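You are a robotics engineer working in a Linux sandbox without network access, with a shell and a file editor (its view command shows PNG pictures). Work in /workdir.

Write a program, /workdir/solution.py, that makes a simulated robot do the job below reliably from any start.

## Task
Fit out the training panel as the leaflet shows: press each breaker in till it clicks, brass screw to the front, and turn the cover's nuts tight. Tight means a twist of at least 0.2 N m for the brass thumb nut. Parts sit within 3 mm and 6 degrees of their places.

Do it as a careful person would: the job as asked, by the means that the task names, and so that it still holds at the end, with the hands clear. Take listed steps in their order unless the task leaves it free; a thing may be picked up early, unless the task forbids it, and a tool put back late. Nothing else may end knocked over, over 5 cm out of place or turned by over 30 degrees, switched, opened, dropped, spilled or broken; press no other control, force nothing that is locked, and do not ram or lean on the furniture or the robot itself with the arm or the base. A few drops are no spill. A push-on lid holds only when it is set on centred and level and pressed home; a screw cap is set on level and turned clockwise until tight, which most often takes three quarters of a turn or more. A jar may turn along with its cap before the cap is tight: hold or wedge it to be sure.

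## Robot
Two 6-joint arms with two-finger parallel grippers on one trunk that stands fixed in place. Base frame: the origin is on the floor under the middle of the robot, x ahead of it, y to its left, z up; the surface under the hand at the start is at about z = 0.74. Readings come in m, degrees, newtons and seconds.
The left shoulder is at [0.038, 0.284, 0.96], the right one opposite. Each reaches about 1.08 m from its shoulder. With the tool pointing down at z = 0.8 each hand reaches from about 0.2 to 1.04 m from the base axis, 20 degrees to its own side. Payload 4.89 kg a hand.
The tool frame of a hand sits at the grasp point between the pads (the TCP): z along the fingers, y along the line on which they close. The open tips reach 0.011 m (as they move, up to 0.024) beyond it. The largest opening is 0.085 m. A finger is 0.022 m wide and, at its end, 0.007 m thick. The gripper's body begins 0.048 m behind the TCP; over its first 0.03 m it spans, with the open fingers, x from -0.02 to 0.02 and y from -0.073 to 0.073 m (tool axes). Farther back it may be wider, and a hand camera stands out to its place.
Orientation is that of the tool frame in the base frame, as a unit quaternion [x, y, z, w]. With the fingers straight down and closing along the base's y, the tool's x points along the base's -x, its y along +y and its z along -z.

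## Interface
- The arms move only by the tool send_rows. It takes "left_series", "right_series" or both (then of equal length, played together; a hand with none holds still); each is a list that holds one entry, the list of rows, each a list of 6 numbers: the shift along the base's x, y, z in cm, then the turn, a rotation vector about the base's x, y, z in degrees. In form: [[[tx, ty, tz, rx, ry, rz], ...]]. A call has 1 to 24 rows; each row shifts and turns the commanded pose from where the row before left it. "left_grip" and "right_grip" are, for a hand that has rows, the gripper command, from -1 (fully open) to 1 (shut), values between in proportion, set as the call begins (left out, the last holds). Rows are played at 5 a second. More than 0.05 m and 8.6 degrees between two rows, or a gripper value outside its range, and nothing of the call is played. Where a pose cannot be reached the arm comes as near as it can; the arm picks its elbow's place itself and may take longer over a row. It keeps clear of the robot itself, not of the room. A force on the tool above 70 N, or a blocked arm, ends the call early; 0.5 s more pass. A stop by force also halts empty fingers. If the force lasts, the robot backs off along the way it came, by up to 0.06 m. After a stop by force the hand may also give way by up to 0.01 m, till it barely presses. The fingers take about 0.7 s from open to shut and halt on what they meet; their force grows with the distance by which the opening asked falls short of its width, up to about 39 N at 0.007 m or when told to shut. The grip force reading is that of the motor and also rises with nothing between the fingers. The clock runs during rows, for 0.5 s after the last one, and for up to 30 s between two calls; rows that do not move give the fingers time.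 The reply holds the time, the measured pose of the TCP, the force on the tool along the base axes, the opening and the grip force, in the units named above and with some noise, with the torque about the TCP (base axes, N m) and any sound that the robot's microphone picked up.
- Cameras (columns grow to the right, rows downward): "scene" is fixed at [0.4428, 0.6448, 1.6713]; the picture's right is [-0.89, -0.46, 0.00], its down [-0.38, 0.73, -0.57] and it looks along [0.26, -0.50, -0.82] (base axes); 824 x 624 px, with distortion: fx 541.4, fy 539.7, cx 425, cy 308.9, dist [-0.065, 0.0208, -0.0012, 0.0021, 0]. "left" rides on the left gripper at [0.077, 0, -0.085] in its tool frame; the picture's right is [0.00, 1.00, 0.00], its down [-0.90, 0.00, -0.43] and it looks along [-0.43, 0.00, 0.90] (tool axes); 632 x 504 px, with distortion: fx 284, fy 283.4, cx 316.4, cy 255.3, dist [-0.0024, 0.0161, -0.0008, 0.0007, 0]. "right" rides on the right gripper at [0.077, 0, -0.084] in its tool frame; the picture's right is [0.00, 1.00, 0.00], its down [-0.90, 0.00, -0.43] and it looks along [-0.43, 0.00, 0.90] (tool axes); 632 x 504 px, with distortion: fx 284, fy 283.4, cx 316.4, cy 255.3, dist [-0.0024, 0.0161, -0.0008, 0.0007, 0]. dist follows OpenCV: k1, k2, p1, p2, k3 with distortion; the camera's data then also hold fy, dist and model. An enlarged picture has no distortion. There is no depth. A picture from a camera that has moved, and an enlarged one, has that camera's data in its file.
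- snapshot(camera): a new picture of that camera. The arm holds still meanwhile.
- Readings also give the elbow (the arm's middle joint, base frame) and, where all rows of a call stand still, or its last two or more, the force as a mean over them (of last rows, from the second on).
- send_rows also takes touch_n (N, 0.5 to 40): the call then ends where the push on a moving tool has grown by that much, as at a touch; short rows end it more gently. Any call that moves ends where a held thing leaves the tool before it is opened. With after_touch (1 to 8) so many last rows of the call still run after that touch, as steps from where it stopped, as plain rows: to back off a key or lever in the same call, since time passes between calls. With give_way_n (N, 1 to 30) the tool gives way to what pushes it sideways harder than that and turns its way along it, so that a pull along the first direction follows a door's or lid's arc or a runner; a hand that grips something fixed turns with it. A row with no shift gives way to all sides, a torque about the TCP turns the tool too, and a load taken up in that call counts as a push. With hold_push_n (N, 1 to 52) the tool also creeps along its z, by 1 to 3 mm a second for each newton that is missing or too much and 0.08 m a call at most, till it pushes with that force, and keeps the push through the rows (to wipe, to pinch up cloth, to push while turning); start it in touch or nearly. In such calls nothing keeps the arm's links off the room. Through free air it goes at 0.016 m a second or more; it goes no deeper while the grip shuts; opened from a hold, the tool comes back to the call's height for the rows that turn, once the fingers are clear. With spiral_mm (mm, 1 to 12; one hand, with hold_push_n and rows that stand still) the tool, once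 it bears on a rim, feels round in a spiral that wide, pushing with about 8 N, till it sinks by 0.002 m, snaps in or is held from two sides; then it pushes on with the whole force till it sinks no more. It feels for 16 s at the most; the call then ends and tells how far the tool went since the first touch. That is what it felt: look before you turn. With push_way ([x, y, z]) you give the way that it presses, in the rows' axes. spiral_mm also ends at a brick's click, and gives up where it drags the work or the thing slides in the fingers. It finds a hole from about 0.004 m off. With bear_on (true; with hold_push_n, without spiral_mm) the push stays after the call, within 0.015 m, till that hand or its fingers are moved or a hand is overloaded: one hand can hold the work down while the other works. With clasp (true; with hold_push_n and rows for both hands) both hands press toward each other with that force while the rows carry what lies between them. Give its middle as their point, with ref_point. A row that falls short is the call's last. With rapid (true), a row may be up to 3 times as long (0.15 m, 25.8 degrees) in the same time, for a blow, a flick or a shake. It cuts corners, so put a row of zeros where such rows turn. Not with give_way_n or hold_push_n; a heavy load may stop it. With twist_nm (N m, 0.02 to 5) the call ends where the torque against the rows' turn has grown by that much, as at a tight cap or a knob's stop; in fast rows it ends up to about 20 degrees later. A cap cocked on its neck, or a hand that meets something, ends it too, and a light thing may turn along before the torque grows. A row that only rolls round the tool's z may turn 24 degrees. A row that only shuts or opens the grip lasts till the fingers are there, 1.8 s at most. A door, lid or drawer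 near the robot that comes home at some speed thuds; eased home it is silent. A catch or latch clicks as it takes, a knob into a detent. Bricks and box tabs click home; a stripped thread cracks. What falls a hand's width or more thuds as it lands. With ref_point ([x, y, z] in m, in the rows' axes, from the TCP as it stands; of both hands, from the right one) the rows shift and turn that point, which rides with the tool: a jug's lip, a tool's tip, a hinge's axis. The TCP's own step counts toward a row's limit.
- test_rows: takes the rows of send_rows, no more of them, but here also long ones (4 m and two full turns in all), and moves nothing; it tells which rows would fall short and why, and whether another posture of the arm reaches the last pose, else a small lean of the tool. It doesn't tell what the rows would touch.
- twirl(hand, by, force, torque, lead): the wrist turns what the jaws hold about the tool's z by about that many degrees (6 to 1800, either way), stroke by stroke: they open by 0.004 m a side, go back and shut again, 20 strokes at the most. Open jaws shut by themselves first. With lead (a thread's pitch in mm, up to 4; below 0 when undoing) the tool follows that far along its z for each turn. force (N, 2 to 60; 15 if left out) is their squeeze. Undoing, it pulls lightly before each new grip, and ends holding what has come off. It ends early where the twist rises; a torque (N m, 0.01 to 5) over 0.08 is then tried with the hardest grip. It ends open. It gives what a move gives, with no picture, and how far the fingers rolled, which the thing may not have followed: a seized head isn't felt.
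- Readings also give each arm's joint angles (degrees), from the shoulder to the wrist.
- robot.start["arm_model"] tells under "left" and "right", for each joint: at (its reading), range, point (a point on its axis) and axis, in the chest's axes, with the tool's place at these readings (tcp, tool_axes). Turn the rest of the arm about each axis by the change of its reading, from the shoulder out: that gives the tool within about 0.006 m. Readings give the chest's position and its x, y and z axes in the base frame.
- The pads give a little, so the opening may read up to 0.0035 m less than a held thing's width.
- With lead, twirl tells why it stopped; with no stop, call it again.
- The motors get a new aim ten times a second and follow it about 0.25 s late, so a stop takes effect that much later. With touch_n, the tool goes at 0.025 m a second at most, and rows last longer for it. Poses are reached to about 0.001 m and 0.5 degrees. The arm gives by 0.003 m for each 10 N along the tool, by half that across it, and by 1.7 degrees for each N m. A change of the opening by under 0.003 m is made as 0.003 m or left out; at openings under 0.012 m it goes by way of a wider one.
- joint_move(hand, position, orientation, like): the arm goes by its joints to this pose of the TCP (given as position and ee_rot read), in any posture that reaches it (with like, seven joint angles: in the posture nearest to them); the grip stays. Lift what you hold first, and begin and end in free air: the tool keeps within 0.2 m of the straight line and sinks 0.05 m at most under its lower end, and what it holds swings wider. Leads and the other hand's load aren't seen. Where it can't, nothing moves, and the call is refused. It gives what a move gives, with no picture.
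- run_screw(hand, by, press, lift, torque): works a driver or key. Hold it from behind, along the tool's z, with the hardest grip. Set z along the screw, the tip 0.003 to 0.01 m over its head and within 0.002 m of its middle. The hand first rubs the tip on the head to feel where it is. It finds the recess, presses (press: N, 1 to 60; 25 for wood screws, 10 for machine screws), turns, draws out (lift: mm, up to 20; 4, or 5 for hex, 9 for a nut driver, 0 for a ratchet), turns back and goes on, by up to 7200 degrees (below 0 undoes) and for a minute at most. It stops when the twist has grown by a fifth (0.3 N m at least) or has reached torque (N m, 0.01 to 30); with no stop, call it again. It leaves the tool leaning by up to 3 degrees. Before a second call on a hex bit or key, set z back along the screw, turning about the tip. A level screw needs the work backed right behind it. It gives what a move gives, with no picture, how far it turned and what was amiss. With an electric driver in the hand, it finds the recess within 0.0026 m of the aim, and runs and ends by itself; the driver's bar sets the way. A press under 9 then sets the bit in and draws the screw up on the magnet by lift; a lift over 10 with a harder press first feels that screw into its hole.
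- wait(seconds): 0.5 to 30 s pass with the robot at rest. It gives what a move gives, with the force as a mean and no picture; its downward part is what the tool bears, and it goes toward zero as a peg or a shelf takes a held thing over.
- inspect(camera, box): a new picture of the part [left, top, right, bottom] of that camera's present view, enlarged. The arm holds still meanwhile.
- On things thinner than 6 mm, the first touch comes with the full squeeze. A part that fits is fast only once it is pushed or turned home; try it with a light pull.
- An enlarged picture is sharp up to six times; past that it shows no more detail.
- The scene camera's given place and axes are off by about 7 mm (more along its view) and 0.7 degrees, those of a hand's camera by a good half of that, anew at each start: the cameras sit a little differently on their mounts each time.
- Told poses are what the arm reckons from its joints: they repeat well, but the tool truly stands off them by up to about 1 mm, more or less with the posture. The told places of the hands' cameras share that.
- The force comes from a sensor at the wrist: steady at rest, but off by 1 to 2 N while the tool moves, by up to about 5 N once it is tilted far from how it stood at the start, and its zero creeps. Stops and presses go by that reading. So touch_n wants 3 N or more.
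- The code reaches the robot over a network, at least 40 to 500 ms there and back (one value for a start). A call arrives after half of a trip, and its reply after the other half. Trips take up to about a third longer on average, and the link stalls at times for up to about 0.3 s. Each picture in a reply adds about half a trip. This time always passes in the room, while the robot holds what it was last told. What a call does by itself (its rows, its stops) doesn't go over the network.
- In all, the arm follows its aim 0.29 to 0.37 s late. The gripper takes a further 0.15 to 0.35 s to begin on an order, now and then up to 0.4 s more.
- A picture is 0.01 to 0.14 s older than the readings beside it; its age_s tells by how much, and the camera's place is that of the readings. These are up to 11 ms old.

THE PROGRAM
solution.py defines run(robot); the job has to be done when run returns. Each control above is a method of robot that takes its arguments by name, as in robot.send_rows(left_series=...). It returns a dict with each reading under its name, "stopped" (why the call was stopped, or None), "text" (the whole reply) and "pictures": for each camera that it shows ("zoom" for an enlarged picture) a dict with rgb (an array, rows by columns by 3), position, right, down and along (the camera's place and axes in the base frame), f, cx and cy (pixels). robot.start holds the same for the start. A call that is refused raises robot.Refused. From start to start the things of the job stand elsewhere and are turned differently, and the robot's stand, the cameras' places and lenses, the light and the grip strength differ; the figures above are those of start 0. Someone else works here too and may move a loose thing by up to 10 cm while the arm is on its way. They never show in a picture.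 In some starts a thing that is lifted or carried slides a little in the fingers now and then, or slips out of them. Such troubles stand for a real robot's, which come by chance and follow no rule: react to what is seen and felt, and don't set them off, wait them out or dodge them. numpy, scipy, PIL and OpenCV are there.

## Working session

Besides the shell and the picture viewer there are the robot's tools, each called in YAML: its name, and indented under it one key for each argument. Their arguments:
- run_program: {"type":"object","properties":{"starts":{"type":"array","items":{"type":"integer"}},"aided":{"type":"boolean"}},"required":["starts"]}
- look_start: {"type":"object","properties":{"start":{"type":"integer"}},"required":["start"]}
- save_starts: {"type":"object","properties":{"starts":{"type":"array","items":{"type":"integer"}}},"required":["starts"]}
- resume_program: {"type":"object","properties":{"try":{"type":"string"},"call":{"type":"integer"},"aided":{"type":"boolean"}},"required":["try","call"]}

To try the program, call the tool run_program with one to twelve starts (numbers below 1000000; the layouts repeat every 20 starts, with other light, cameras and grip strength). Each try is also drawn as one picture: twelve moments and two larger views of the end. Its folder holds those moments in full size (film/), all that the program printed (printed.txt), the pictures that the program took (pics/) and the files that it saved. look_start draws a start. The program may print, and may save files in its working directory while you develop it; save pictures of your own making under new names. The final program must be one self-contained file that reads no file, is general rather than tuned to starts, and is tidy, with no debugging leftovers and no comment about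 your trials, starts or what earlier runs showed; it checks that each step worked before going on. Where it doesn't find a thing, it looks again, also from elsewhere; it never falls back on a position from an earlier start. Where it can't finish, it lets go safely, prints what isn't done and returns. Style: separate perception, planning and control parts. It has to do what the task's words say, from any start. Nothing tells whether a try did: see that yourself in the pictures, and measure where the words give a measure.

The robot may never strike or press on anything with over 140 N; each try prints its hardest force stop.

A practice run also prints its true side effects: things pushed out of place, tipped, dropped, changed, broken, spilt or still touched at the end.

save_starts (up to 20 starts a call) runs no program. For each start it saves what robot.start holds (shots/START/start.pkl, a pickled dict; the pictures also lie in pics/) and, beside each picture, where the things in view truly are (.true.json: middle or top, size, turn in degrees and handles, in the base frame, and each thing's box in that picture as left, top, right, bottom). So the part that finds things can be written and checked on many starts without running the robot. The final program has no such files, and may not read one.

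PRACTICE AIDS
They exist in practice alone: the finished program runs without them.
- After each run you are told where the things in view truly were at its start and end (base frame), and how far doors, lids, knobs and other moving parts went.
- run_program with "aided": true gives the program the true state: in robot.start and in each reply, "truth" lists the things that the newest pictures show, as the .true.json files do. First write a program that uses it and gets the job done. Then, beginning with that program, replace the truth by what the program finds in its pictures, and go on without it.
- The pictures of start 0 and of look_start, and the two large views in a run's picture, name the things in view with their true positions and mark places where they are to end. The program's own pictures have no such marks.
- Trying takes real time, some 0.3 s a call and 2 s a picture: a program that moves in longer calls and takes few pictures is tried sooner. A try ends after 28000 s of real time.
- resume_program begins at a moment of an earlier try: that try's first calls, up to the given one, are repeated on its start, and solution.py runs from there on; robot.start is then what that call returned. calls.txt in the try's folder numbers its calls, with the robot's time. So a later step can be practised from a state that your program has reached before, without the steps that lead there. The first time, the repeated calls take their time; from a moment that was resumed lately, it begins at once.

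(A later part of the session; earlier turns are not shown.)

```bash
cd /workdir && cat src/c_models.py
```

```text
# =============================================================================
# Models (sizes in mm; a thing's origin is the middle of its underside)
# =============================================================================

COLOURS = ("red", "blue", "yellow", "green", "brass", "copper", "black", "grey", "white")
SIDES = (1, -1)
TABLE_HEIGHT = 0.74
SLOT_PITCH = 28
SLOTS = (-3, -2, -1, 1, 2, 3, 4, 5)
UPRIGHT = np.eye(3)
ON_SIDE = [turn(EY, 90), turn(EY, -90)]
ON_END = [turn(EX, 90), turn(EX, -90)]
UPSIDE_DOWN = turn(EX, 180)
LEAFLET_LEAN = turn(EX, 60.3)

# The pads close along `axis` on `width`. They come along `way` till their tips are at `point`;
# coming from the side instead, they go `sink` past it.
Grip = namedtuple("Grip", "axis width point sink way", defaults=(0, -EZ))

# `key` is the colour near the middle, `rests` the ways it can lie, `yaws` the range of turns to try.
# It is fitted with the first of its grips, and `how` names the way it goes home.
# In the pose `twin` it looks almost the same.
Part = namedtuple("Part", "name shape key rests yaws grips how twin", defaults=((), None, None))


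def panel_solids():
    solids = [box(span(0, 166), span(0, 80), (0, 8), "grey"),
              box(span(0, 157), span(0, 38.6), (8, 9.5), "black")]
    for side in SIDES:
        solids += [box(span(0, 166), span(78.5 * side, 1.5), (8, 13.5), "grey"),
                   box(span(164.5 * side, 1.5), span(0, 80), (8, 13.5), "grey"),
                   box(span(0, 157), span(40.3 * side, 1.7), (8, 21), "black"),
                   cylinder(0, 62 * side, 7, (8, 55), "metal"),
                   cylinder(0, 62 * side, 3, (55, 71), "metal")]
        solids += [cylinder(156 * end, 70 * side, 4, (8, 55), "grey") for end in SIDES]
    solids += [box(span(SLOT_PITCH * (k + 0.5), 1.1), span(0, 38.6), (9.5, 20), "black")
               for k in range(-6, 6) if k != -5]
    solids += [cylinder(x, y, 3, (8, 18), "metal") for x, y in ((-132, 62), (-32, 62), (40, -62), (124, -62))]
    solids += [box(span(SLOT_PITCH * k, 5), span(17, 13), (9.5, 9.5), "copper") for k in (-5, -4, *SLOTS)]
    return solids + [box((-145, -19.5), span(-60, 7), (8, 8), "yellow")]


def leaflet_solids():
    solids = [box(span(0, 210), (0, 297), (-2, 0), "grey"),
              box((74, 194.5), (16.5, 73.5), (0, 0), "plate")]
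    solids += [cylinder(134.2, y, 4.5, (0, 0), "brass") for y in (22.4, 67.6)]
    solids += [box(span(134.2 + 10.25 * k, 4.2), span(44.6, 7.6), (0, 0), "printed") for k in SLOTS]
    solids += [box(span(x, 0.6), (7.5, 267), (0, 0), "line") for x in (-201, -67.2, 67.2, 201)]
    return solids + [box(span(0, 201), span(y, 0.6), (0, 0), "line") for y in (7.5, 93.7, 180.7, 267)]


def breaker(name, colour, half, toggle_half, toggle_colour, screws):
    solids = [box(span(0, half), span(0, 38), (0, 22), "black"),
              box(span(0, half), span(0, 38), (22, 45), colour),
              box(span(0, half - 0.7), span(0, 21), (45, 61), colour),
              box(span(0, toggle_half), (4.5, 12), (61, 68), toggle_colour),
              box(span(0, half - 3), (-17, -2), (61, 61), "text")]
    solids += [cylinder(x, -30, 4.65, (45, 45), "brass") for x in screws]
    grips = [Grip(EY, 42, 48 * EZ), Grip(EY, 76, 20 * EZ), Grip(EX, 2 * half, 28 * EZ)]
    rests = [UPRIGHT] + ON_SIDE + ON_END
    return Part(name, Shape(solids, 3 * MM), colour, rests, (0, 360), grips, "press", frame(turn(EZ, 180)))


def bar(name, colour, strip_colour, half):
    solids = [box(span(0, half), span(0, 8), (0, 10), colour),
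              box(span(0, half - 15), span(0, 8), (10, 15), colour),
              box(span(0, half - 17), span(0, 5), (15, 25), strip_colour)]
    solids += [cylinder((half - 7) * end, 0, 3.4, (10, 10), "black") for end in SIDES]
    solids += [cylinder((half - 22.7) * k / 3, 0, 3, (25, 25), "metal") for k in range(-3, 4)]
    grips = [Grip(EY, 10, 16.5 * EZ), Grip(EX, 2 * (half - 16), 16 * EZ, 1.5)]
    grips += [Grip(EZ, 25.5, np.array([x, 3 * side, 12.5]), 0, side * EY) for x in (0, -22, 22) for side in SIDES]
    return Part(name, Shape(solids, 3 * MM), colour, [UPRIGHT] + ON_END, (0, 180), grips, "lay")


def cover():
    solids = [box(span(0, 164), span(50.25 * side, 27.75), (0, 3), "grey") for side in SIDES]
    solids += [box(x, span(0, 22.5), (0, 3), "grey") for x in ((-164, -154.5), span(0, 13.5), (154.5, 164))]
    solids += [box(span(0, 7.5), span(0, 17), (3, 33), "black")]
    solids += [cylinder(0, 62 * side, 3.5, (3, 3), "hole") for side in SIDES]
    return Part("cover", Shape(solids, 6 * MM), "black", [UPRIGHT], (0, 180), [Grip(EY, 34, 12 * EZ)], "lay")


def nut():
    solids = [cylinder(0, 0, 8.7, (0, 8), "brass"), cylinder(0, 0, 12.8, (8, 21), "brass")]
    solids += [cylinder(0, 0, 3.1, (z, z), "hole") for z in (0, 21)]
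    rests = [UPRIGHT, UPSIDE_DOWN] + [turn(EZ, yaw) @ ON_SIDE[0] for yaw in range(0, 360, 20)]
    grips = [Grip(EY, 26, 8.5 * EZ), Grip(EY, 26, 3 * EZ)]
    return Part("thumb nut", Shape(solids, 2 * MM), "brass", rests, (0, 1), grips, "screw",
                frame(UPSIDE_DOWN, 29 * MM * EZ))


PANEL = Part("panel", Shape(panel_solids(), 6 * MM), "black", [UPRIGHT], (0, 360))
LEAFLET = Part("leaflet", Shape(leaflet_solids(), 8 * MM), "grey", [LEAFLET_LEAN], (-150, -30))
LEAFLET_STAND = Part("stand", Shape([box(span(0, 215), (-10, 300), (-80, 10), "grey")], 20 * MM), None, [], ())
MAIN = breaker("main breaker", "black", 26.5, 20, "white", (-13, 13))
BREAKERS = [breaker(f"{colour} breaker", colour, 12.5, 6, "black", (0,)) for colour in COLOURS[:3]]
NEUTRAL_BAR = bar("neutral bar", "white", "grey", 57)
GROUND_BAR = bar("ground bar", "green", "metal", 49)
COVER = cover()
NUT = nut()
PARTS = [COVER, *BREAKERS, MAIN, GROUND_BAR, NUT, NEUTRAL_BAR]      # the easiest to tell apart first


def fingertip(opening):
    """How far the finger tips reach beyond the TCP at this opening (both in mm)."""
    return np.sqrt(57.5 ** 2 - (opening / 2 - 5.7) ** 2) - 33.3


@lru_cache(maxsize=None)
def hand(opening):
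    """Fingers, gripper body and wrist in the tool frame, for an opening in mm."""
    half, tip = opening / 2, fingertip(opening)
    solids = [box(span(0, 20), span(0, max(half + 33, 58)), (-65, -48), "black"),
              box(span(0, 20), span(0, 73), (-95, -65), "black"),
              box((-58, -20), span(0, 19), (-122, -80), "black"),
              cylinder(0, 0, 43, (-180, -95), "black")]
    for side in SIDES:
        for x, y, z in ((11, 7.5, (tip - 38, tip)), (8, 13, (tip - 38, tip - 7)),
                        (14, 22, (tip - 46, tip - 36)), (20, 31, (-48, tip - 42))):
            solids.append(box(span(0, x), (side * half, side * (half + y)), z, "black"))
    return Part("hand", Shape(solids), None, [], ())


CAMERA_HOUSING = Part("camera", Shape([box((40, 105), span(0, 25), (-120, -68), "black")], 8 * MM), None, [], ())


class Thing:
    """A model and where it is."""

    def __init__(self, part, pose):
        self.part, self.shape, self.pose = part, part.shape, pose
        self.checks = 0         # how often it was made out from several sides

    @property
    def middle(self):
        return carry(self.pose, self.shape.middle)

    @property
    def bottom(self):
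        return carry(self.pose, self.shape.edge_rows[:, 0])[:, 2].min()

    def encloses(self, points, margin):
        local = carry(inverse(self.pose), points)
        return ((local > self.shape.low - margin) & (local < self.shape.high + margin)).all(-1)

    def distance_to(self, points, enough):
        """Least distance to the points, negative inside, and at most `enough`."""
        near = points[self.encloses(points, enough)]
        return self.shape.distances(carry(inverse(self.pose), near)).min(initial=enough) if len(near) else enough

    def clearance(self, others, enough):
        """Least distance to the other things, negative where they overlap, and at most `enough`."""
        for other in others:
            if np.linalg.norm(self.middle - other.middle) < self.shape.radius + other.shape.radius + enough:
                for a, b in ((self, other), (other, self)):
                    enough = min(enough, a.distance_to(carry(b.pose, b.shape.edge_rows[:, 0]), max(enough, 0)))
        return enough


# A place on the panel (m, in its frame) and the part that belongs there.
Seat = namedtuple("Seat", "part place")


def job_steps(order):
    """The leaflet's steps, each a list of seats that may be filled in any order."""
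    def seat(part, *place):
        return Seat(part, tuple(MM * np.array(place)))

    breakers = [seat(part, SLOT_PITCH * k, 0, 9.5) for part, k in zip(order, SLOTS)]
    return [[seat(NEUTRAL_BAR, -82, 62, 8), seat(GROUND_BAR, 82, -62, 8)], [seat(MAIN, -126, 0, 9.5)],
            breakers[:3], breakers[3:], [seat(COVER, 0, 0, 55.2)], [seat(NUT, 0, 62 * side, 58.2) for side in SIDES]]


def fitted_panel(seats):
    """The panel with these seats filled."""
    solids = [solid.moved(seat.place) for seat in seats for solid in seat.part.shape.solids]
    return PANEL._replace(shape=Shape(PANEL.shape.solids + solids, PANEL.shape.spacing))
```

```bash
cd /workdir && sed -n 1,330p src/d_perception.py
```

```text
# =============================================================================
# Perception
# =============================================================================

NEARBY = 0.12           # m round a place within which a fallen or moved part is sought
QUARTER_TURNS = Rotation.create_group("O").as_matrix()


def ramp(value, start, end):
    return np.clip((value - start) / (end - start), 0, 1)


def kept(method):
    """A property that is remembered for the pictures used last."""
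    return property(lru_cache(maxsize=11)(method))


class Camera:
    """What is learnt about a hand camera: the table's colour in it, and its mounting error."""

    def __init__(self):
        self.table_colour = None
        self.lever = None
        self.mount = np.eye(4)

    def told_pose(self, picture, tool):
        """The picture's pose, its place tied to the tool's so that the arm's own errors cancel."""
        pose = frame_from_axes([picture[axis] for axis in ("right", "down", "along")], picture["position"])
        if self.lever is None:
            self.lever = carry(inverse(pose), tool[:3, 3])
        return shifted(pose, tool[:3, 3] - carry(pose, self.lever))

    def balance(self, views):
        pixels = np.concatenate([view.rgb[::4, ::4].reshape(-1, 3) for view in views]).astype(np.float32)
        plain = (np.ptp(pixels, axis=1) < 0.35 * pixels.max(1)) & (pixels.mean(1) > 0.6 * np.median(pixels))
        self.table_colour = np.median(pixels[plain], axis=0)


class View:
    """A picture without distortion, its camera's place, and the things that rode with the hand."""

    def __init__(self, picture, camera, tool, blockers):
        self.rgb = picture["rgb"]
        self.told = camera.told_pose(picture, tool)
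        self.focal, self.centre = picture["f"], np.array([picture["cx"], picture["cy"]])
        self.size = np.array(self.rgb.shape[1::-1])
        self.camera, self.blockers = camera, list(blockers)
        self.explained = np.zeros(2, np.float32)

    @property
    def pose(self):
        return self.told @ self.camera.mount

    @property
    def eye(self):
        return self.pose[:3, 3]

    def project(self, points, pose=None):
        local = carry(inverse(self.pose if pose is None else pose), points)
        return local[..., :2] / np.maximum(local[..., 2:], MM) * self.focal + self.centre

    def pixel_size(self, points):
        return carry(inverse(self.pose), points)[..., 2] / self.focal

    def on_plane(self, pixels, height):
        rays = np.c_[(pixels - self.centre) / self.focal, np.ones(len(pixels))] @ self.pose[:3, :3].T
        return self.eye + rays * ((height - self.eye[2]) / np.minimum(rays[:, 2:], -0.05))

    def shows(self, points, others=(), border=4):
        """Which points lie in the picture with nothing known in front of them."""
        pixels = self.project(points)
        shown = ((pixels > border) & (pixels < self.size - 1 - border)).all(-1)
        for thing in (*self.blockers, *others):
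            back = inverse(thing.pose)
            shown[shown] = ~thing.shape.hides(carry(back, points[shown]), carry(back, self.eye), 0.5 * MM)
        return shown

    def without(self, things):
        """This view without the edges that these things account for."""
        view = copy.copy(self)
        view.explained = np.zeros((*self.rgb.shape[:2], 2), np.float32)
        for thing in things:
            others = [other for other in things if other is not thing]
            pose = fit(thing.shape, thing.pose, [self], spread(1, 0.2), others).pose
            points, steps = thing.shape.edges(carry(inverse(pose), self.eye))
            shown = self.shows(carry(pose, points), others)
            starts, ends = (self.project(carry(pose, (points + 1.5 * end * steps)[shown])) for end in SIDES)
            for start, end, (x, y) in zip(starts, ends, unit(ends - starts + 1e-9).tolist()):
                cv2.line(view.explained, *np.int32(np.round([start, end])).tolist(), (y * y - x * x, -2 * x * y), 4)
        return view

    @kept
    def shade(self):
        """Logarithm of the picture, so that an edge counts alike in light and shadow."""
        return np.log(cv2.GaussianBlur(self.rgb.astype(np.float32), (0, 0), 0.8) + 20)

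    @kept
    def colours(self):
        """For each of COLOURS, how well each pixel matches it, from 0 to 255."""
        rgb = cv2.GaussianBlur(self.rgb.astype(np.float32), (0, 0), 1.0)
        hue, saturation, value = cv2.split(cv2.cvtColor(rgb / self.camera.table_colour, cv2.COLOR_RGB2HSV))

        def tinted(middle, half, least):
            off = np.abs((hue - middle + 180) % 360 - 180)
            return ramp(off, half + 8, half) * ramp(saturation, least - 0.12, least) * ramp(value, 0.1, 0.2)

        glare = ramp(value, 1.5, 1.9) + ramp(rgb.max(2), 235, 250)
        pale = ramp(saturation, 0.36, 0.24)
        around = cv2.resize(cv2.medianBlur(self.rgb[::6, ::6].min(2), 25), tuple(self.size)) + 1.0
        maps = dict(red=tinted(0, 10, 0.42), blue=tinted(221, 16, 0.38), green=tinted(118, 36, 0.3),
                    yellow=tinted(46, 7, 0.58), brass=tinted(42, 10, 0.58) + glare,
                    copper=tinted(22, 8, 0.52) + glare,
                    black=ramp(value, 0.9, 0.6) * ramp(saturation * value, 0.3, 0.18),
                    grey=pale * ramp(value, 0.4, 0.6), white=pale * ramp(rgb.min(2) / around, 1.0, 1.2))
        return np.array([np.uint8(255 * np.minimum(maps[colour], 1)) for colour in COLOURS])

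    @kept
    def edges(self):
        """Along thin edges: their strength times the cosine and sine of twice the gradient's angle."""
        dx, dy = (cv2.Sobel(self.shade, -1, *order, scale=1 / 8) for order in ((1, 0), (0, 1)))
        thin = cv2.Canny((dx * 1000).astype(np.int16), (dy * 1000).astype(np.int16), 15, 25, L2gradient=True)
        field = np.dstack([(dx * dx - dy * dy).mean(2), (2 * dx * dy).mean(2)])
        new = (field * self.explained).sum(2) <= 0.7 * np.linalg.norm(field, axis=2)
        return field * (((thin > 0) & new) / ((dx * dx + dy * dy).mean(2) + 0.025 ** 2))[..., None]

    @lru_cache(maxsize=40)
    def edge_field(self, level):
        """The edges in hundredths, spread by a width that doubles every second level."""
        sigma = 2 ** (level / 2)
        return np.int16(cv2.GaussianBlur(self.edges, (0, 0), sigma) * (220 * sigma))


def likeness(shape, poses, views, slack, others=None):
    """For many poses at once: how well the colours agree, and the edges within `slack` metres.

    A white face looks white only where the light falls on it from above.
    With `others` given the poses lie close together, and what hides the first counts for all.
    """
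    sums = np.zeros((2, 3, len(poses)))
    middle = carry(poses[0], shape.middle)
    light = np.argmax(poses[:, 2, :3] @ Shape.SIGHT_LINES.T, axis=1)
    for view in views:
        local = (inverse(view.pose) @ poses).astype(np.float32)
        rotation, place = local[:, :3, :3], local[:, :3, 3:]
        to_eye = -(place * rotation).sum(1) - shape.middle
        line = np.argmax(to_eye @ Shape.SIGHT_LINES.T, axis=1)
        for kind, samples in enumerate((shape.face_samples, shape.edge_samples)):
            x, y, z = (rotation @ samples.points.T + place).transpose(1, 0, 2)
            x, y = x / np.maximum(z, MM), y / np.maximum(z, MM)
            u, v = ((a * view.focal + np.float32(c + 0.5)).astype(int) for a, c in zip((x, y), view.centre))
            shown = (u >= 0) & (v >= 0) & (u < view.size[0]) & (v < view.size[1])
            if others is not None:
                shown &= view.shows(carry(poses[0], samples.points), others)
            pixel = np.where(shown, v * view.size[0] + u, 0)
            weight = samples.seen[line]
            if kind == 0:
                weight = weight * np.where(samples.detail == COLOURS.index("white"), 3 * samples.seen[light], 1)
                match = view.colours.reshape(len(COLOURS), -1)[samples.detail, pixel] / np.float32(255)
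            else:
                tx, ty, tz = (rotation @ samples.detail.T).transpose(1, 0, 2)
                tx, ty = tx - x * tz, ty - y * tz
                blur = slack * view.focal / np.linalg.norm(middle - view.eye)
                field = view.edge_field(max(0, round(2 * np.log2(blur)))).reshape(-1, 2).take(pixel, axis=0)
                match = field[..., 0] * (ty * ty - tx * tx) - field[..., 1] * 2 * tx * ty
                match = np.clip(match / (100 * (tx * tx + ty * ty) + 1), -0.3, 1)
            sums[kind] += (match * weight * shown).sum(1), (weight * shown).sum(1), weight.sum(1)
    least = 0.6 if others is None else 0.1 / len(views)
    return sums[:, 0] / np.maximum(sums[:, 1], least * sums[:, 2] + 0.1)


def merit(colour, edges):
    return (0.2 + 0.8 * colour) * edges


def search(shape, pose, views, doubt, others=(), axes=UPRIGHT):
    """The best pose within about `doubt` (along `axes`), by trying many and narrowing down."""
    rng = np.random.default_rng(0)
    best = pose[None]
    reach = max(doubt[:3].max(), 0.6 * shape.radius * np.median(doubt[3:]))
    for scale, count in ((1, 1200), (0.4, 500), (0.15, 400)):
        steps = (rng.normal(size=(count, 2, 3)) * doubt.reshape(2, 3) * scale @ axes.T).reshape(-1, 6)
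        parents = best[np.arange(count) % len(best)]
        poses = np.concatenate([best, nudge(steps, middles_of(shape, parents)) @ parents])
        score = merit(*likeness(shape, poses, views, max(0.5 * reach * scale, 0.6 * MM), others))
        best = poses[np.argsort(-score)[:6]]
    return best[0]


def match_edges(view, points, steps, reach):
    """Across each projected edge, the likeliest edge in the picture within `reach` metres."""
    pixels = view.project(points)
    along = view.project(points + steps) - pixels
    normals = unit(along[:, ::-1] * (-1, 1) + 1e-9)
    radius = max(reach / np.median(view.pixel_size(points)), 1.5)
    offsets = np.arange(-np.ceil(radius) - 1.5, np.ceil(radius) + 1.6, 0.5)
    grid = (pixels[:, None, None] + offsets[:, None, None] * normals[:, None, None]
            + np.linspace(-1, 1, 5)[:, None] * along[:, None, None]).astype(np.float32)
    profile = cv2.remap(view.shade, grid.reshape(len(points), -1, 2), None, cv2.INTER_LINEAR,
                        borderMode=cv2.BORDER_REPLICATE)
    profile = np.exp(profile).reshape(len(points), len(offsets), 5, 3).mean(2)
    slope = np.linalg.norm(profile[:, 2:] - profile[:, :-2], axis=2)
    before, here, after = slope[:, :-2], slope[:, 1:-1], slope[:, 2:]
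    contrast = here / profile[:, 2:-2].mean(2)
    strength = np.where((here > before) & (here >= after), contrast ** 2 / (contrast ** 2 + 0.04 ** 2), 0)
    rows, k = np.arange(len(points)), np.argmax(strength * np.exp(-(offsets[2:-2] / radius) ** 2), axis=1)
    a, b, c = before[rows, k], here[rows, k], after[rows, k]
    offset = offsets[2:-2][k] + np.clip(0.25 * (a - c) / np.minimum(a - 2 * b + c, -1e-9), -0.25, 0.25)
    return pixels + offset[:, None] * normals, normals, strength[rows, k]


# From 0 to 1: how well model and pictures agree (`merit`), their edges alone (`support`), and how much shows (`share`).
Sighting = namedtuple("Sighting", "pose merit support share")


def fit(shape, pose, views, doubt, others=(), axes=UPRIGHT, expected=None):
    """Draws the model's edges onto those of the pictures, staying near the expected pose."""
    expected = pose if expected is None else expected
    stiffness = np.kron(np.eye(2), axes.T) / doubt[:, None]
    visible, share = [], 0.0
    for view in views:
        points, steps = shape.edges(carry(inverse(pose), view.eye))
        shown = view.shows(carry(pose, points), others)
        if shown.sum() > 5:
            visible.append((view, points[shown], steps[shown]))
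            share = max(share, shown.mean())
    if not visible:
        return Sighting(pose, 0.0, 0.0, 0.0)
    for reach in np.array([3, 2, 1.5, 1, 1, 0.8, 0.8]) * MM:
        pivot = carry(pose, shape.middle)
        rows = []
        for view, points, steps in visible:
            points = carry(pose, points)
            found, normals, strength = match_edges(view, points, steps @ pose[:3, :3].T, reach)
            pixels, size = view.project(points), view.pixel_size(points)
            across = np.c_[normals, -((pixels - view.centre) * normals).sum(1) / view.focal]
            across = across @ view.pose[:3, :3].T
            miss = ((found - pixels) * normals).sum(1) * size
            rows.append(np.c_[across, np.cross(points - pivot, across), miss, strength, size])
        rows = np.concatenate(rows)
        jacobian, (miss, strength, size) = rows[:, :6], rows[:, 6:].T
        home = np.r_[carry(expected, shape.middle) - pivot, turn_vector(expected[:3, :3] @ pose[:3, :3].T)]
        noise, step = np.maximum(reach / 3, 0.5 * size), np.zeros(6)
        for _ in range(4):
            weight = strength / (noise ** 2 + (miss - jacobian @ step) ** 2) * min(1, 60 / len(miss))
            step = np.linalg.solve((jacobian.T * weight) @ jacobian + stiffness.T @ stiffness,
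                                   (jacobian.T * weight) @ miss + stiffness.T @ stiffness @ home)
        pose = nudge(step, pivot) @ pose
    axis = np.concatenate([np.abs(steps).argmax(1) for _, _, steps in visible])
    agreeing = strength * (np.abs(miss) < np.maximum(0.6 * MM, size))
    support = np.average(agreeing, weights=np.bincount(axis)[axis] ** -0.5)
    colour = likeness(shape, pose[None], views, MM, others)[0, 0]
    return Sighting(pose, merit(colour, support), support, share)


def locate(shape, pose, views, doubt, others=(), axes=UPRIGHT, margin=0.02):
    """Measures a thing that is known to within `doubt`; a pose farther off has to be better by `margin`."""
    near = fit(shape, pose, views, doubt, others, axes)
    far = fit(shape, search(shape, pose, views, doubt, others, axes), views, doubt, others, axes, pose)
    return far if far.merit > near.merit + margin else near


class Table:
    """The table top: its height, its outline, and where it was seen to be bare."""

    CELL, CORNER, CELLS = 5 * MM, np.array([0.15, -0.8]), (320, 220)

    def __init__(self, views, height):
        self.height = height
        cells = np.indices(self.CELLS[::-1]).transpose(1, 2, 0)
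        points = np.dstack([self.CORNER + cells * self.CELL, np.full(cells.shape[:2], height)])
        votes = np.zeros(cells.shape[:2])
        for view in views:
            bright = view.rgb.mean(2) > 0.68 * view.camera.table_colour.mean()
            plain = cv2.blur(np.linalg.norm(view.edges, axis=2), (9, 9)) < 0.06
            bare = (view.colours[COLOURS.index("grey")] > 204) & bright & plain
            votes += cv2.remap(2 * np.float32(bare) - 1, np.float32(view.project(points)), None, cv2.INTER_NEAREST)
        bare = cv2.morphologyEx(np.uint8(votes > 0), cv2.MORPH_OPEN, np.ones((5, 5)))
        _, labels, stats, _ = cv2.connectedComponentsWithStats(bare)
        areas = stats[:, cv2.CC_STAT_AREA] * (np.arange(len(stats)) > 0)
        bare = np.uint8(areas[labels] > 0.1 * areas.max())
        self.top = cv2.fillConvexPoly(np.zeros_like(bare), cv2.convexHull(cv2.findNonZero(bare)), 1)
        self.room = cv2.distanceTransform(np.pad(bare, 1), cv2.DIST_L2, 3)[1:-1, 1:-1] * self.CELL

    def _cells(self, points):
        cells = np.round((points[..., :2] - self.CORNER) / self.CELL).astype(int)
        return tuple(np.clip(cells, 0, np.array(self.top.shape) - 1).T)

    def carries(self, points):
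        return self.top[self._cells(points)] > 0

    def room_at(self, points):
        """Radius of the bare patch round each point."""
        return self.room[self._cells(points)]


def coarse_steps(shape):
    """Spacing in metres and degrees of the poses that are tried when a thing may be anywhere."""
    step = 2.5 * MM + 0.04 * shape.radius
    return step, np.degrees(1.7 * step / shape.radius)


# Where to look for a thing: resting at about `level`, its middle at points that `allows` accepts.
Region = namedtuple("Region", "level allows")


def candidates(part, view, region, others):
    """The likeliest poses of a part in one picture, with their merits."""
    shape, found = part.shape, []
    step, angle = coarse_steps(shape)
    pixel = (view.eye[2] - region.level) / view.focal
    stride = max(1, round(step / pixel))
    key = cv2.blur(view.colours[COLOURS.index(part.key)], (2 * stride + 1,) * 2)
    busy = cv2.blur(np.linalg.norm(view.edges, axis=2), (int(0.08 / pixel),) * 2)
    pixels = np.argwhere(((key > 76) & (busy > 0.012))[::stride, ::stride])[:, ::-1] * stride
    for rest in part.rests:
        seeds = view.on_plane(pixels, region.level + np.ptp(shape.corners @ rest[2]) / 2)
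        seeds = seeds[region.allows(seeds)]
        rotations = np.array([turn(EZ, yaw) @ rest for yaw in np.arange(*part.yaws, angle)])
        for batch in np.array_split(seeds, 1 + len(seeds) * len(rotations) // 2000):
            batch = batch[view.shows(batch, others)]
            if len(batch):
                poses = frame(rotations, batch[:, None] - rotations @ shape.middle).reshape(-1, 4, 4)
                score = merit(*likeness(shape, poses, [view], 0.6 * step))
                best = np.argsort(-score)[:60]
                found += zip(score[best], poses[best])
    return found


def middles_of(shape, poses):
    return poses[:, :3, :3] @ shape.middle + poses[:, :3, 3]
```

```bash
cd /workdir && sed -n 330,620p src/d_perception.py
```

```text
    return poses[:, :3, :3] @ shape.middle + poses[:, :3, 3]


def distinct(shape, poses, scores, count, share):
    """The best poses, without any that lies within this share of the shape's size of a better one."""
    poses, best = poses[np.argsort(-scores)[:100 * count]], []
    while len(poses) and len(best) < count:
        best.append(poses[0].copy())
        middles = middles_of(shape, poses)
        apart = np.linalg.norm(middles - middles[0], axis=1) > share * shape.radius
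        turned = (poses[:, :3, :3] * poses[0, :3, :3]).sum((1, 2)) < 1 + 2 * np.cos(1.7 * share)
        poses = poses[apart | turned]
    return best


def best_views(views, point, count=3):
    """The views that show a point nearest to their middle."""
    off = [np.abs(view.project(point) / view.size - 0.5).max() for view in views]
    return [views[k] for k in np.argsort(off)[:count] if off[k] < 0.55]


def screw_lead(thing, views, others):
    """How much more a breaker's front shoulder varies in colour than its back one (a logarithm); 0 if hidden."""
    patch = MM * np.array(list(itertools.product(np.arange(-7, 7.1), np.arange(-5, 5.1), [1])))
    spots = np.concatenate([solid.middle + patch for solid in thing.shape.solids if solid.colour == "brass"])
    leads = []
    for view in views:
        shoulders = [carry(thing.pose, spots * (1, end, 1)) for end in SIDES]
        shoulders = [points[view.shows(points, [thing, *others])] for points in shoulders]
        if min(map(len, shoulders)) > 0.6 * len(spots):
            pixels = (np.round(view.project(points)).astype(int).T for points in shoulders)
            front, back = (view.shade[v, u].std(0).max() + 0.01 for u, v in pixels)
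            leads.append(np.log(front / back))
    return np.mean(leads) if leads else 0.0


def levelled(thing):
    """The nearest pose in which a thing rests flat."""
    up = max((rest[2] for rest in thing.part.rests), key=lambda up: up @ thing.pose[2, :3])
    axis = np.cross(thing.pose[:3, :3] @ up, EZ)
    angle = np.arcsin(min(np.linalg.norm(axis), 1))
    return nudge(np.r_[0, 0, 0, axis / np.sinc(angle / np.pi)], thing.middle) @ thing.pose


def right_way_round(part, found, views, doubt, others):
    """A sighting or its twin. From above, an upturned nut shows all the edges of an upright one, and more."""
    twin = fit(part.shape, found.pose @ part.twin, views, doubt, others)
    if part is NUT:
        return twin if twin.support - found.support > 0.13 * twin.pose[2, 2] else found
    return twin if twin.merit - found.merit > 0.3 * screw_lead(Thing(part, found.pose), views, others) else found


def measure_loose(thing, views, doubt, others):
    """Measures a loose thing: which way round it is, and whether it lies flat."""
    part, shape = thing.part, thing.shape
    found = locate(shape, thing.pose, views, doubt, others)
    if part.twin is not None:
        found = right_way_round(part, found, views, doubt, others)
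    level = levelled(Thing(part, found.pose))
    flat = fit(shape, level, views, doubt * (1, 1, 1, 0.01, 0.01, 1), others)
    lean = gap(level, found.pose)[1]
    slight = lean < min(np.degrees(2.5 * MM / shape.radius), 4)
    return flat if slight or (lean < 12 and flat.merit > found.merit - 0.04) else found


def measure_held(thing, tool, view, others):
    """Measures a thing between the pads, where it may have slid or turned."""
    shape, axes, doubt = thing.shape, tool[:3, :3], spread([2.5, 0.7, 2.5], [0.7, 3, 0.7])

    def refined(pose):
        return fit(shape, pose, [view], doubt, others, axes)

    def worth(sighting):
        return sighting.support + 0.15 * sighting.share - 0.001 * gap(sighting.pose, thing.pose)[1]

    expected = refined(thing.pose)
    if expected.support > 0.88:
        return expected
    starts = [nudge(np.r_[shift * MM * axes[:, 0], np.radians(angle) * axes[:, 1]], carry(tool, 0.012 * EZ))
              @ thing.pose for shift, angle in itertools.product((-5, 0, 5), range(-21, 22, 7))]
    slid = [refined(search(shape, start, [view], doubt * (1, 1, 1.6, 1, 1, 1), others, axes)) for start in starts]
    slid = refined(max(slid, key=worth).pose)
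    return slid if worth(slid) > worth(expected) + 0.05 else expected


def worth_of(thing, views, others):
    """How well the pictures bear a thing out. Each is fitted by itself, as their cameras' places are not exact."""
    seen = [fit(thing.shape, thing.pose, [view], spread(1.5, 0.3), others) for view in views]
    shares = np.array([sighting.share for sighting in seen])
    merits = [sighting.merit for sighting in seen]
    return merits @ shares / (shares.sum() + 1e-6) * min(1, shares.max(initial=0) / 0.65)


def detect(part, count, views, region, others, doubted=()):
    """Up to `count` things of one kind that lie apart from the other things, each with its worth.

    Places where a close look has found nothing (`doubted`) are worth less.
    """
    shape, others, found, measured = part.shape, list(others), [], []
    step, angle = coarse_steps(shape)
    doubt = spread([0.6 * step / MM, 0.6 * step / MM, 4], np.array([0.3, 0.3, 0.5]) * angle)
    ranked = [pair for view in views for pair in candidates(part, view, region, others)]
    scores, poses = (np.array([pair[k] for pair in ranked]) for k in (0, 1))
    waiting = [Thing(part, pose) for pose in distinct(shape, poses, scores, 80, 0.3)]

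    def best_with(batch):
        for thing in batch:
            waiting.remove(thing)
            near = best_views(views, thing.middle)
            thing.pose = fit(shape, search(shape, thing.pose, near, doubt, others), near, doubt, others).pose
            doubts = sum(other.part is part and other.encloses(thing.middle, 0) for other in doubted)
            measured.append((thing, worth_of(thing, near, others) - 0.15 * doubts))
        measured[:] = [pair for pair in measured if pair[0].clearance(others, 0) > -4 * MM]
        return max(measured, key=lambda pair: pair[1], default=(None, 0))

    for _ in range(count):
        thing, worth = best_with(waiting[:max(2, 8 - len(measured) // 2)])
        while waiting and worth < 0.55:
            thing, worth = best_with(waiting[:4])
        if thing is None:
            break
        thing, worth = best_with([rival for rival in waiting if thing.encloses(rival.middle, 0)][:6])
        thing.pose = measure_loose(thing, best_views(views, thing.middle), doubt / 2, others).pose
        found.append((thing, worth))
        others.append(thing)
        waiting[:] = [other for other in waiting if not thing.encloses(other.middle, 8 * MM)]
        measured[:] = [pair for pair in measured if not thing.encloses(pair[0].middle, 8 * MM)]
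    return found


class Relief:
    """The least and the greatest height at which a fallen part can be borne, round a place on the table."""

    CELL, CELLS = 2 * MM, 400
    CORNERS = np.array(list(itertools.product(SIDES, repeat=3)))

    def __init__(self, place, others):
        self.place = place
        heights = np.full((self.CELLS, self.CELLS), place[2], np.float32)
        for other in others:
            for middle, half in zip(other.shape.middles, other.shape.halves):
                corners = carry(other.pose, middle + half * self.CORNERS)
                outline = cv2.convexHull(np.stack(self.cells(corners)[::-1], 1))
                heights = np.maximum(heights, cv2.fillConvexPoly(np.zeros_like(heights), outline, corners[:, 2].max()))
        self.least = cv2.erode(heights, np.ones((5, 5)))
        self.most = np.maximum(cv2.dilate(heights, np.ones((5, 5))), float(place[2] + 0.02))

    def cells(self, points):
        return tuple(np.int32(np.clip((points[..., k] - self.place[k]) / self.CELL + self.CELLS / 2, 0, self.CELLS - 1))
                     for k in (0, 1))

    def limits(self, shape, rotations, middles):
        """For each pose, the height of the middle below which it would sink in, and above which it would tip."""
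        offsets = (shape.edge_samples.points - shape.middle).astype(np.float32) @ np.float32(rotations).swapaxes(1, 2)
        cells = self.cells(offsets + np.float32(middles)[:, None])
        borne = self.most[cells] - offsets[..., 2]
        halves = [np.where(side * offsets[..., k] > -4 * MM, borne, 0).max(1) for side in SIDES for k in (0, 1)]
        return (self.least[cells] - offsets[..., 2]).max(1), np.min(halves, axis=0) + 0.06 * shape.radius

    def settle(self, shape, rotations, middles):
        """Those of the poses that can rest, each moved up or down till it does."""
        batches = np.array_split(np.arange(len(middles)), 1 + len(middles) // 2000)
        low, high = np.concatenate([self.limits(shape, rotations[batch], middles[batch]) for batch in batches], axis=1)
        middles = np.c_[middles[:, :2], np.clip(middles[:, 2], low, high)]
        return frame(rotations, middles - rotations @ shape.middle)[low < high]

    def bears(self, thing):
        low, high = self.limits(thing.shape, thing.pose[None, :3, :3], thing.middle[None])
        return low[0] - 5 * MM < thing.middle[2] < high[0] + 5 * MM


def likely_middles(part, relief, views, rng):
    """Random points over a place on the table, most of them where the pictures show edges and the part's colour."""
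    points = relief.place + rng.uniform((-NEARBY, -NEARBY, 0), (NEARBY, NEARBY, 0.11), (60000, 3))
    cells = relief.cells(points)
    chance = 1.0 * (points[:, 2] > relief.least[cells])
    for view in views:
        window = (int(part.shape.radius / view.pixel_size(relief.place)) | 1,) * 2
        busy = cv2.blur((view.edges ** 2).sum(2), window)
        tinted = cv2.blur(view.colours[COLOURS.index(part.key)], window) / 255 + 0.05
        u, v = np.clip(view.project(points), 0, view.size - 1).astype(int).T
        chance *= (np.abs(busy * tinted)[v, u] + 1e-5) ** (2 / len(views))
    return points[rng.choice(len(points), 180000, p=chance / chance.sum())]


def evidence(shape, poses, views, slack):
    """The merits of poses, less for those that show little detail from above, as these fit almost anything."""
    detail = shape.edge_samples.seen.mean(1)[np.argmax(poses[:, 2, :3] @ Shape.SIGHT_LINES.T, axis=1)]
    batches = np.array_split(poses, 1 + len(poses) // 2000)
    return np.concatenate([merit(*likeness(shape, batch, views, slack)) for batch in batches]) * np.sqrt(detail)


def likely_poses(part, relief, views):
    """The best poses of a part that may lie anyhow near a place on the table, bred from many random ones."""
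    shape, rng = part.shape, np.random.default_rng(0)
    middles = likely_middles(part, relief, views, rng)
    resting = np.array([turn(EZ, yaw) @ rest for rest in part.rests for yaw in range(0, 360, 3)])
    tips = rng.normal(size=(len(middles), 3)) * rng.choice([0, 0.25, 0.25, 2], (len(middles), 1)) * shape.slimness
    poses = relief.settle(shape, rng.choice(resting, len(tips)) @ Rotation.from_rotvec(tips).as_matrix(), middles)
    for count, share in zip((200, 100, 60, 40, 20), 0.12 * 0.7 ** np.arange(5)):
        best = distinct(shape, poses, evidence(shape, poses, views, share * shape.radius), count, 2 * share + 0.1)
        parents = np.repeat(best, 240, axis=0)
        shifts, turns = rng.normal(size=(2, len(parents), 3)) * share
        rotations = parents[:, :3, :3] @ Rotation.from_rotvec(turns * shape.slimness).as_matrix()
        rotations[::3] = rotations[::3] @ rng.choice(QUARTER_TURNS, len(rotations[::3]))
        poses = np.r_[best, relief.settle(shape, rotations, middles_of(shape, parents) + 0.8 * shape.radius * shifts)]
    return best


def find_anyhow(part, place, views, others):
    """A part that lies in any pose near a place on the table, and its worth."""
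    shape, relief, rated = part.shape, Relief(place, others), []
    bare, doubt = [view.without(others) for view in views], spread(2, 2.5 * shape.slimness)
    for pose in likely_poses(part, relief, bare):
        pose = search(shape, pose, bare, doubt, others, pose[:3, :3])
        thing = Thing(part, fit(shape, pose, views, 1.5 * doubt, others, pose[:3, :3]).pose)
        if relief.bears(thing) and thing.clearance(others, 0) > -5.5 * MM:
            worth = worth_of(thing, views, others)
            rated.append((worth * evidence(shape, thing.pose[None], bare, 1.2 * MM)[0], thing))
    if not rated:
        return None, 0
    _, thing = max(rated, key=lambda pair: pair[0])
    thing.pose = measure_loose(thing, views, spread(1.5, 1.5), others).pose
    return thing, worth_of(thing, views, others)


def find_panel(part, views, region):
    """The panel and its worth. Each camera is asked by itself, as the two disagree until they are calibrated."""
    found = [(Thing(part, levelled(thing)), worth) for camera in {view.camera: None for view in views}
             for thing, worth in detect(part, 1, [view for view in views if view.camera is camera], region, [])]
    return max(found, key=lambda pair: pair[1], default=(None, 0))


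def calibrate(panel, views):
    """Finds the cameras' mounting errors from views of the panel; gives the panel's pose, or None if they disagree.

    Each arm sees the panel a little shifted, by the error in its own reckoning.
    """
    cameras = list({view.camera: None for view in views})
    points = panel.shape.edge_rows[::12, 0]

    def unpack(x):
        own = x[4:].reshape(-1, 9)
        return (nudge(np.r_[x[:3] * 0.01, 0, 0, x[3] * 0.03], panel.middle) @ panel.pose,
                dict(zip(cameras, nudge(own[:, :6] * spread(5, 0.5)))), dict(zip(cameras, own[:, 6:] * MM)))

    def misfit(x, targets):
        pose, mounts, shifts = unpack(x)
        rows = [view.project(carry(pose, shown) + shifts[view.camera], view.told @ mounts[view.camera]) - pixels
                for view, shown, pixels in targets]
        return np.concatenate([row.ravel() for row in rows] + [3 * x])

    pose = panel.pose
    for doubt in (spread(6, 1.2), spread(1.5, 0.4)):
        targets = []
        for view in views:
            sighting = locate(panel.shape, pose, [view], doubt)
            if sighting.merit > 0.45:
                shown = points[view.shows(carry(sighting.pose, points))]
                targets.append((view, shown, view.project(carry(sighting.pose, shown))))
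        solution = least_squares(misfit, np.zeros(4 + 9 * len(cameras)), loss="soft_l1", args=(targets,))
        if len(targets) < 0.7 * len(views) or np.median(np.abs(solution.fun)) > 1.0:
            return None
        pose, mounts, _ = unpack(solution.x)
        for camera in cameras:
            camera.mount = mounts[camera]
    return pose


def read_order(view, leaflet):
    """The breaker for each slot, as the leaflet's view from above shows; None if it is unclear."""
    patch = np.array(list(itertools.product((-1.5, 0, 1.5), (39.5, 41, 42.5), (0,))))
    points = carry(leaflet.pose, MM * np.array([patch + (134.2 + 10.25 * k, 0, 0) for k in SLOTS]))
    if not view.shows(points.reshape(-1, 3)).all():
        return None
    u, v = np.round(view.project(points)).astype(int).transpose(2, 0, 1)
    match = np.array([view.colours[COLOURS.index(part.key), v, u].mean(1) / 255 for part in BREAKERS]).T
    ranked = np.sort(match, axis=1)
    return [BREAKERS[k] for k in match.argmax(1)] if (ranked[:, -1] - ranked[:, -2] > 0.3).all() else None
```

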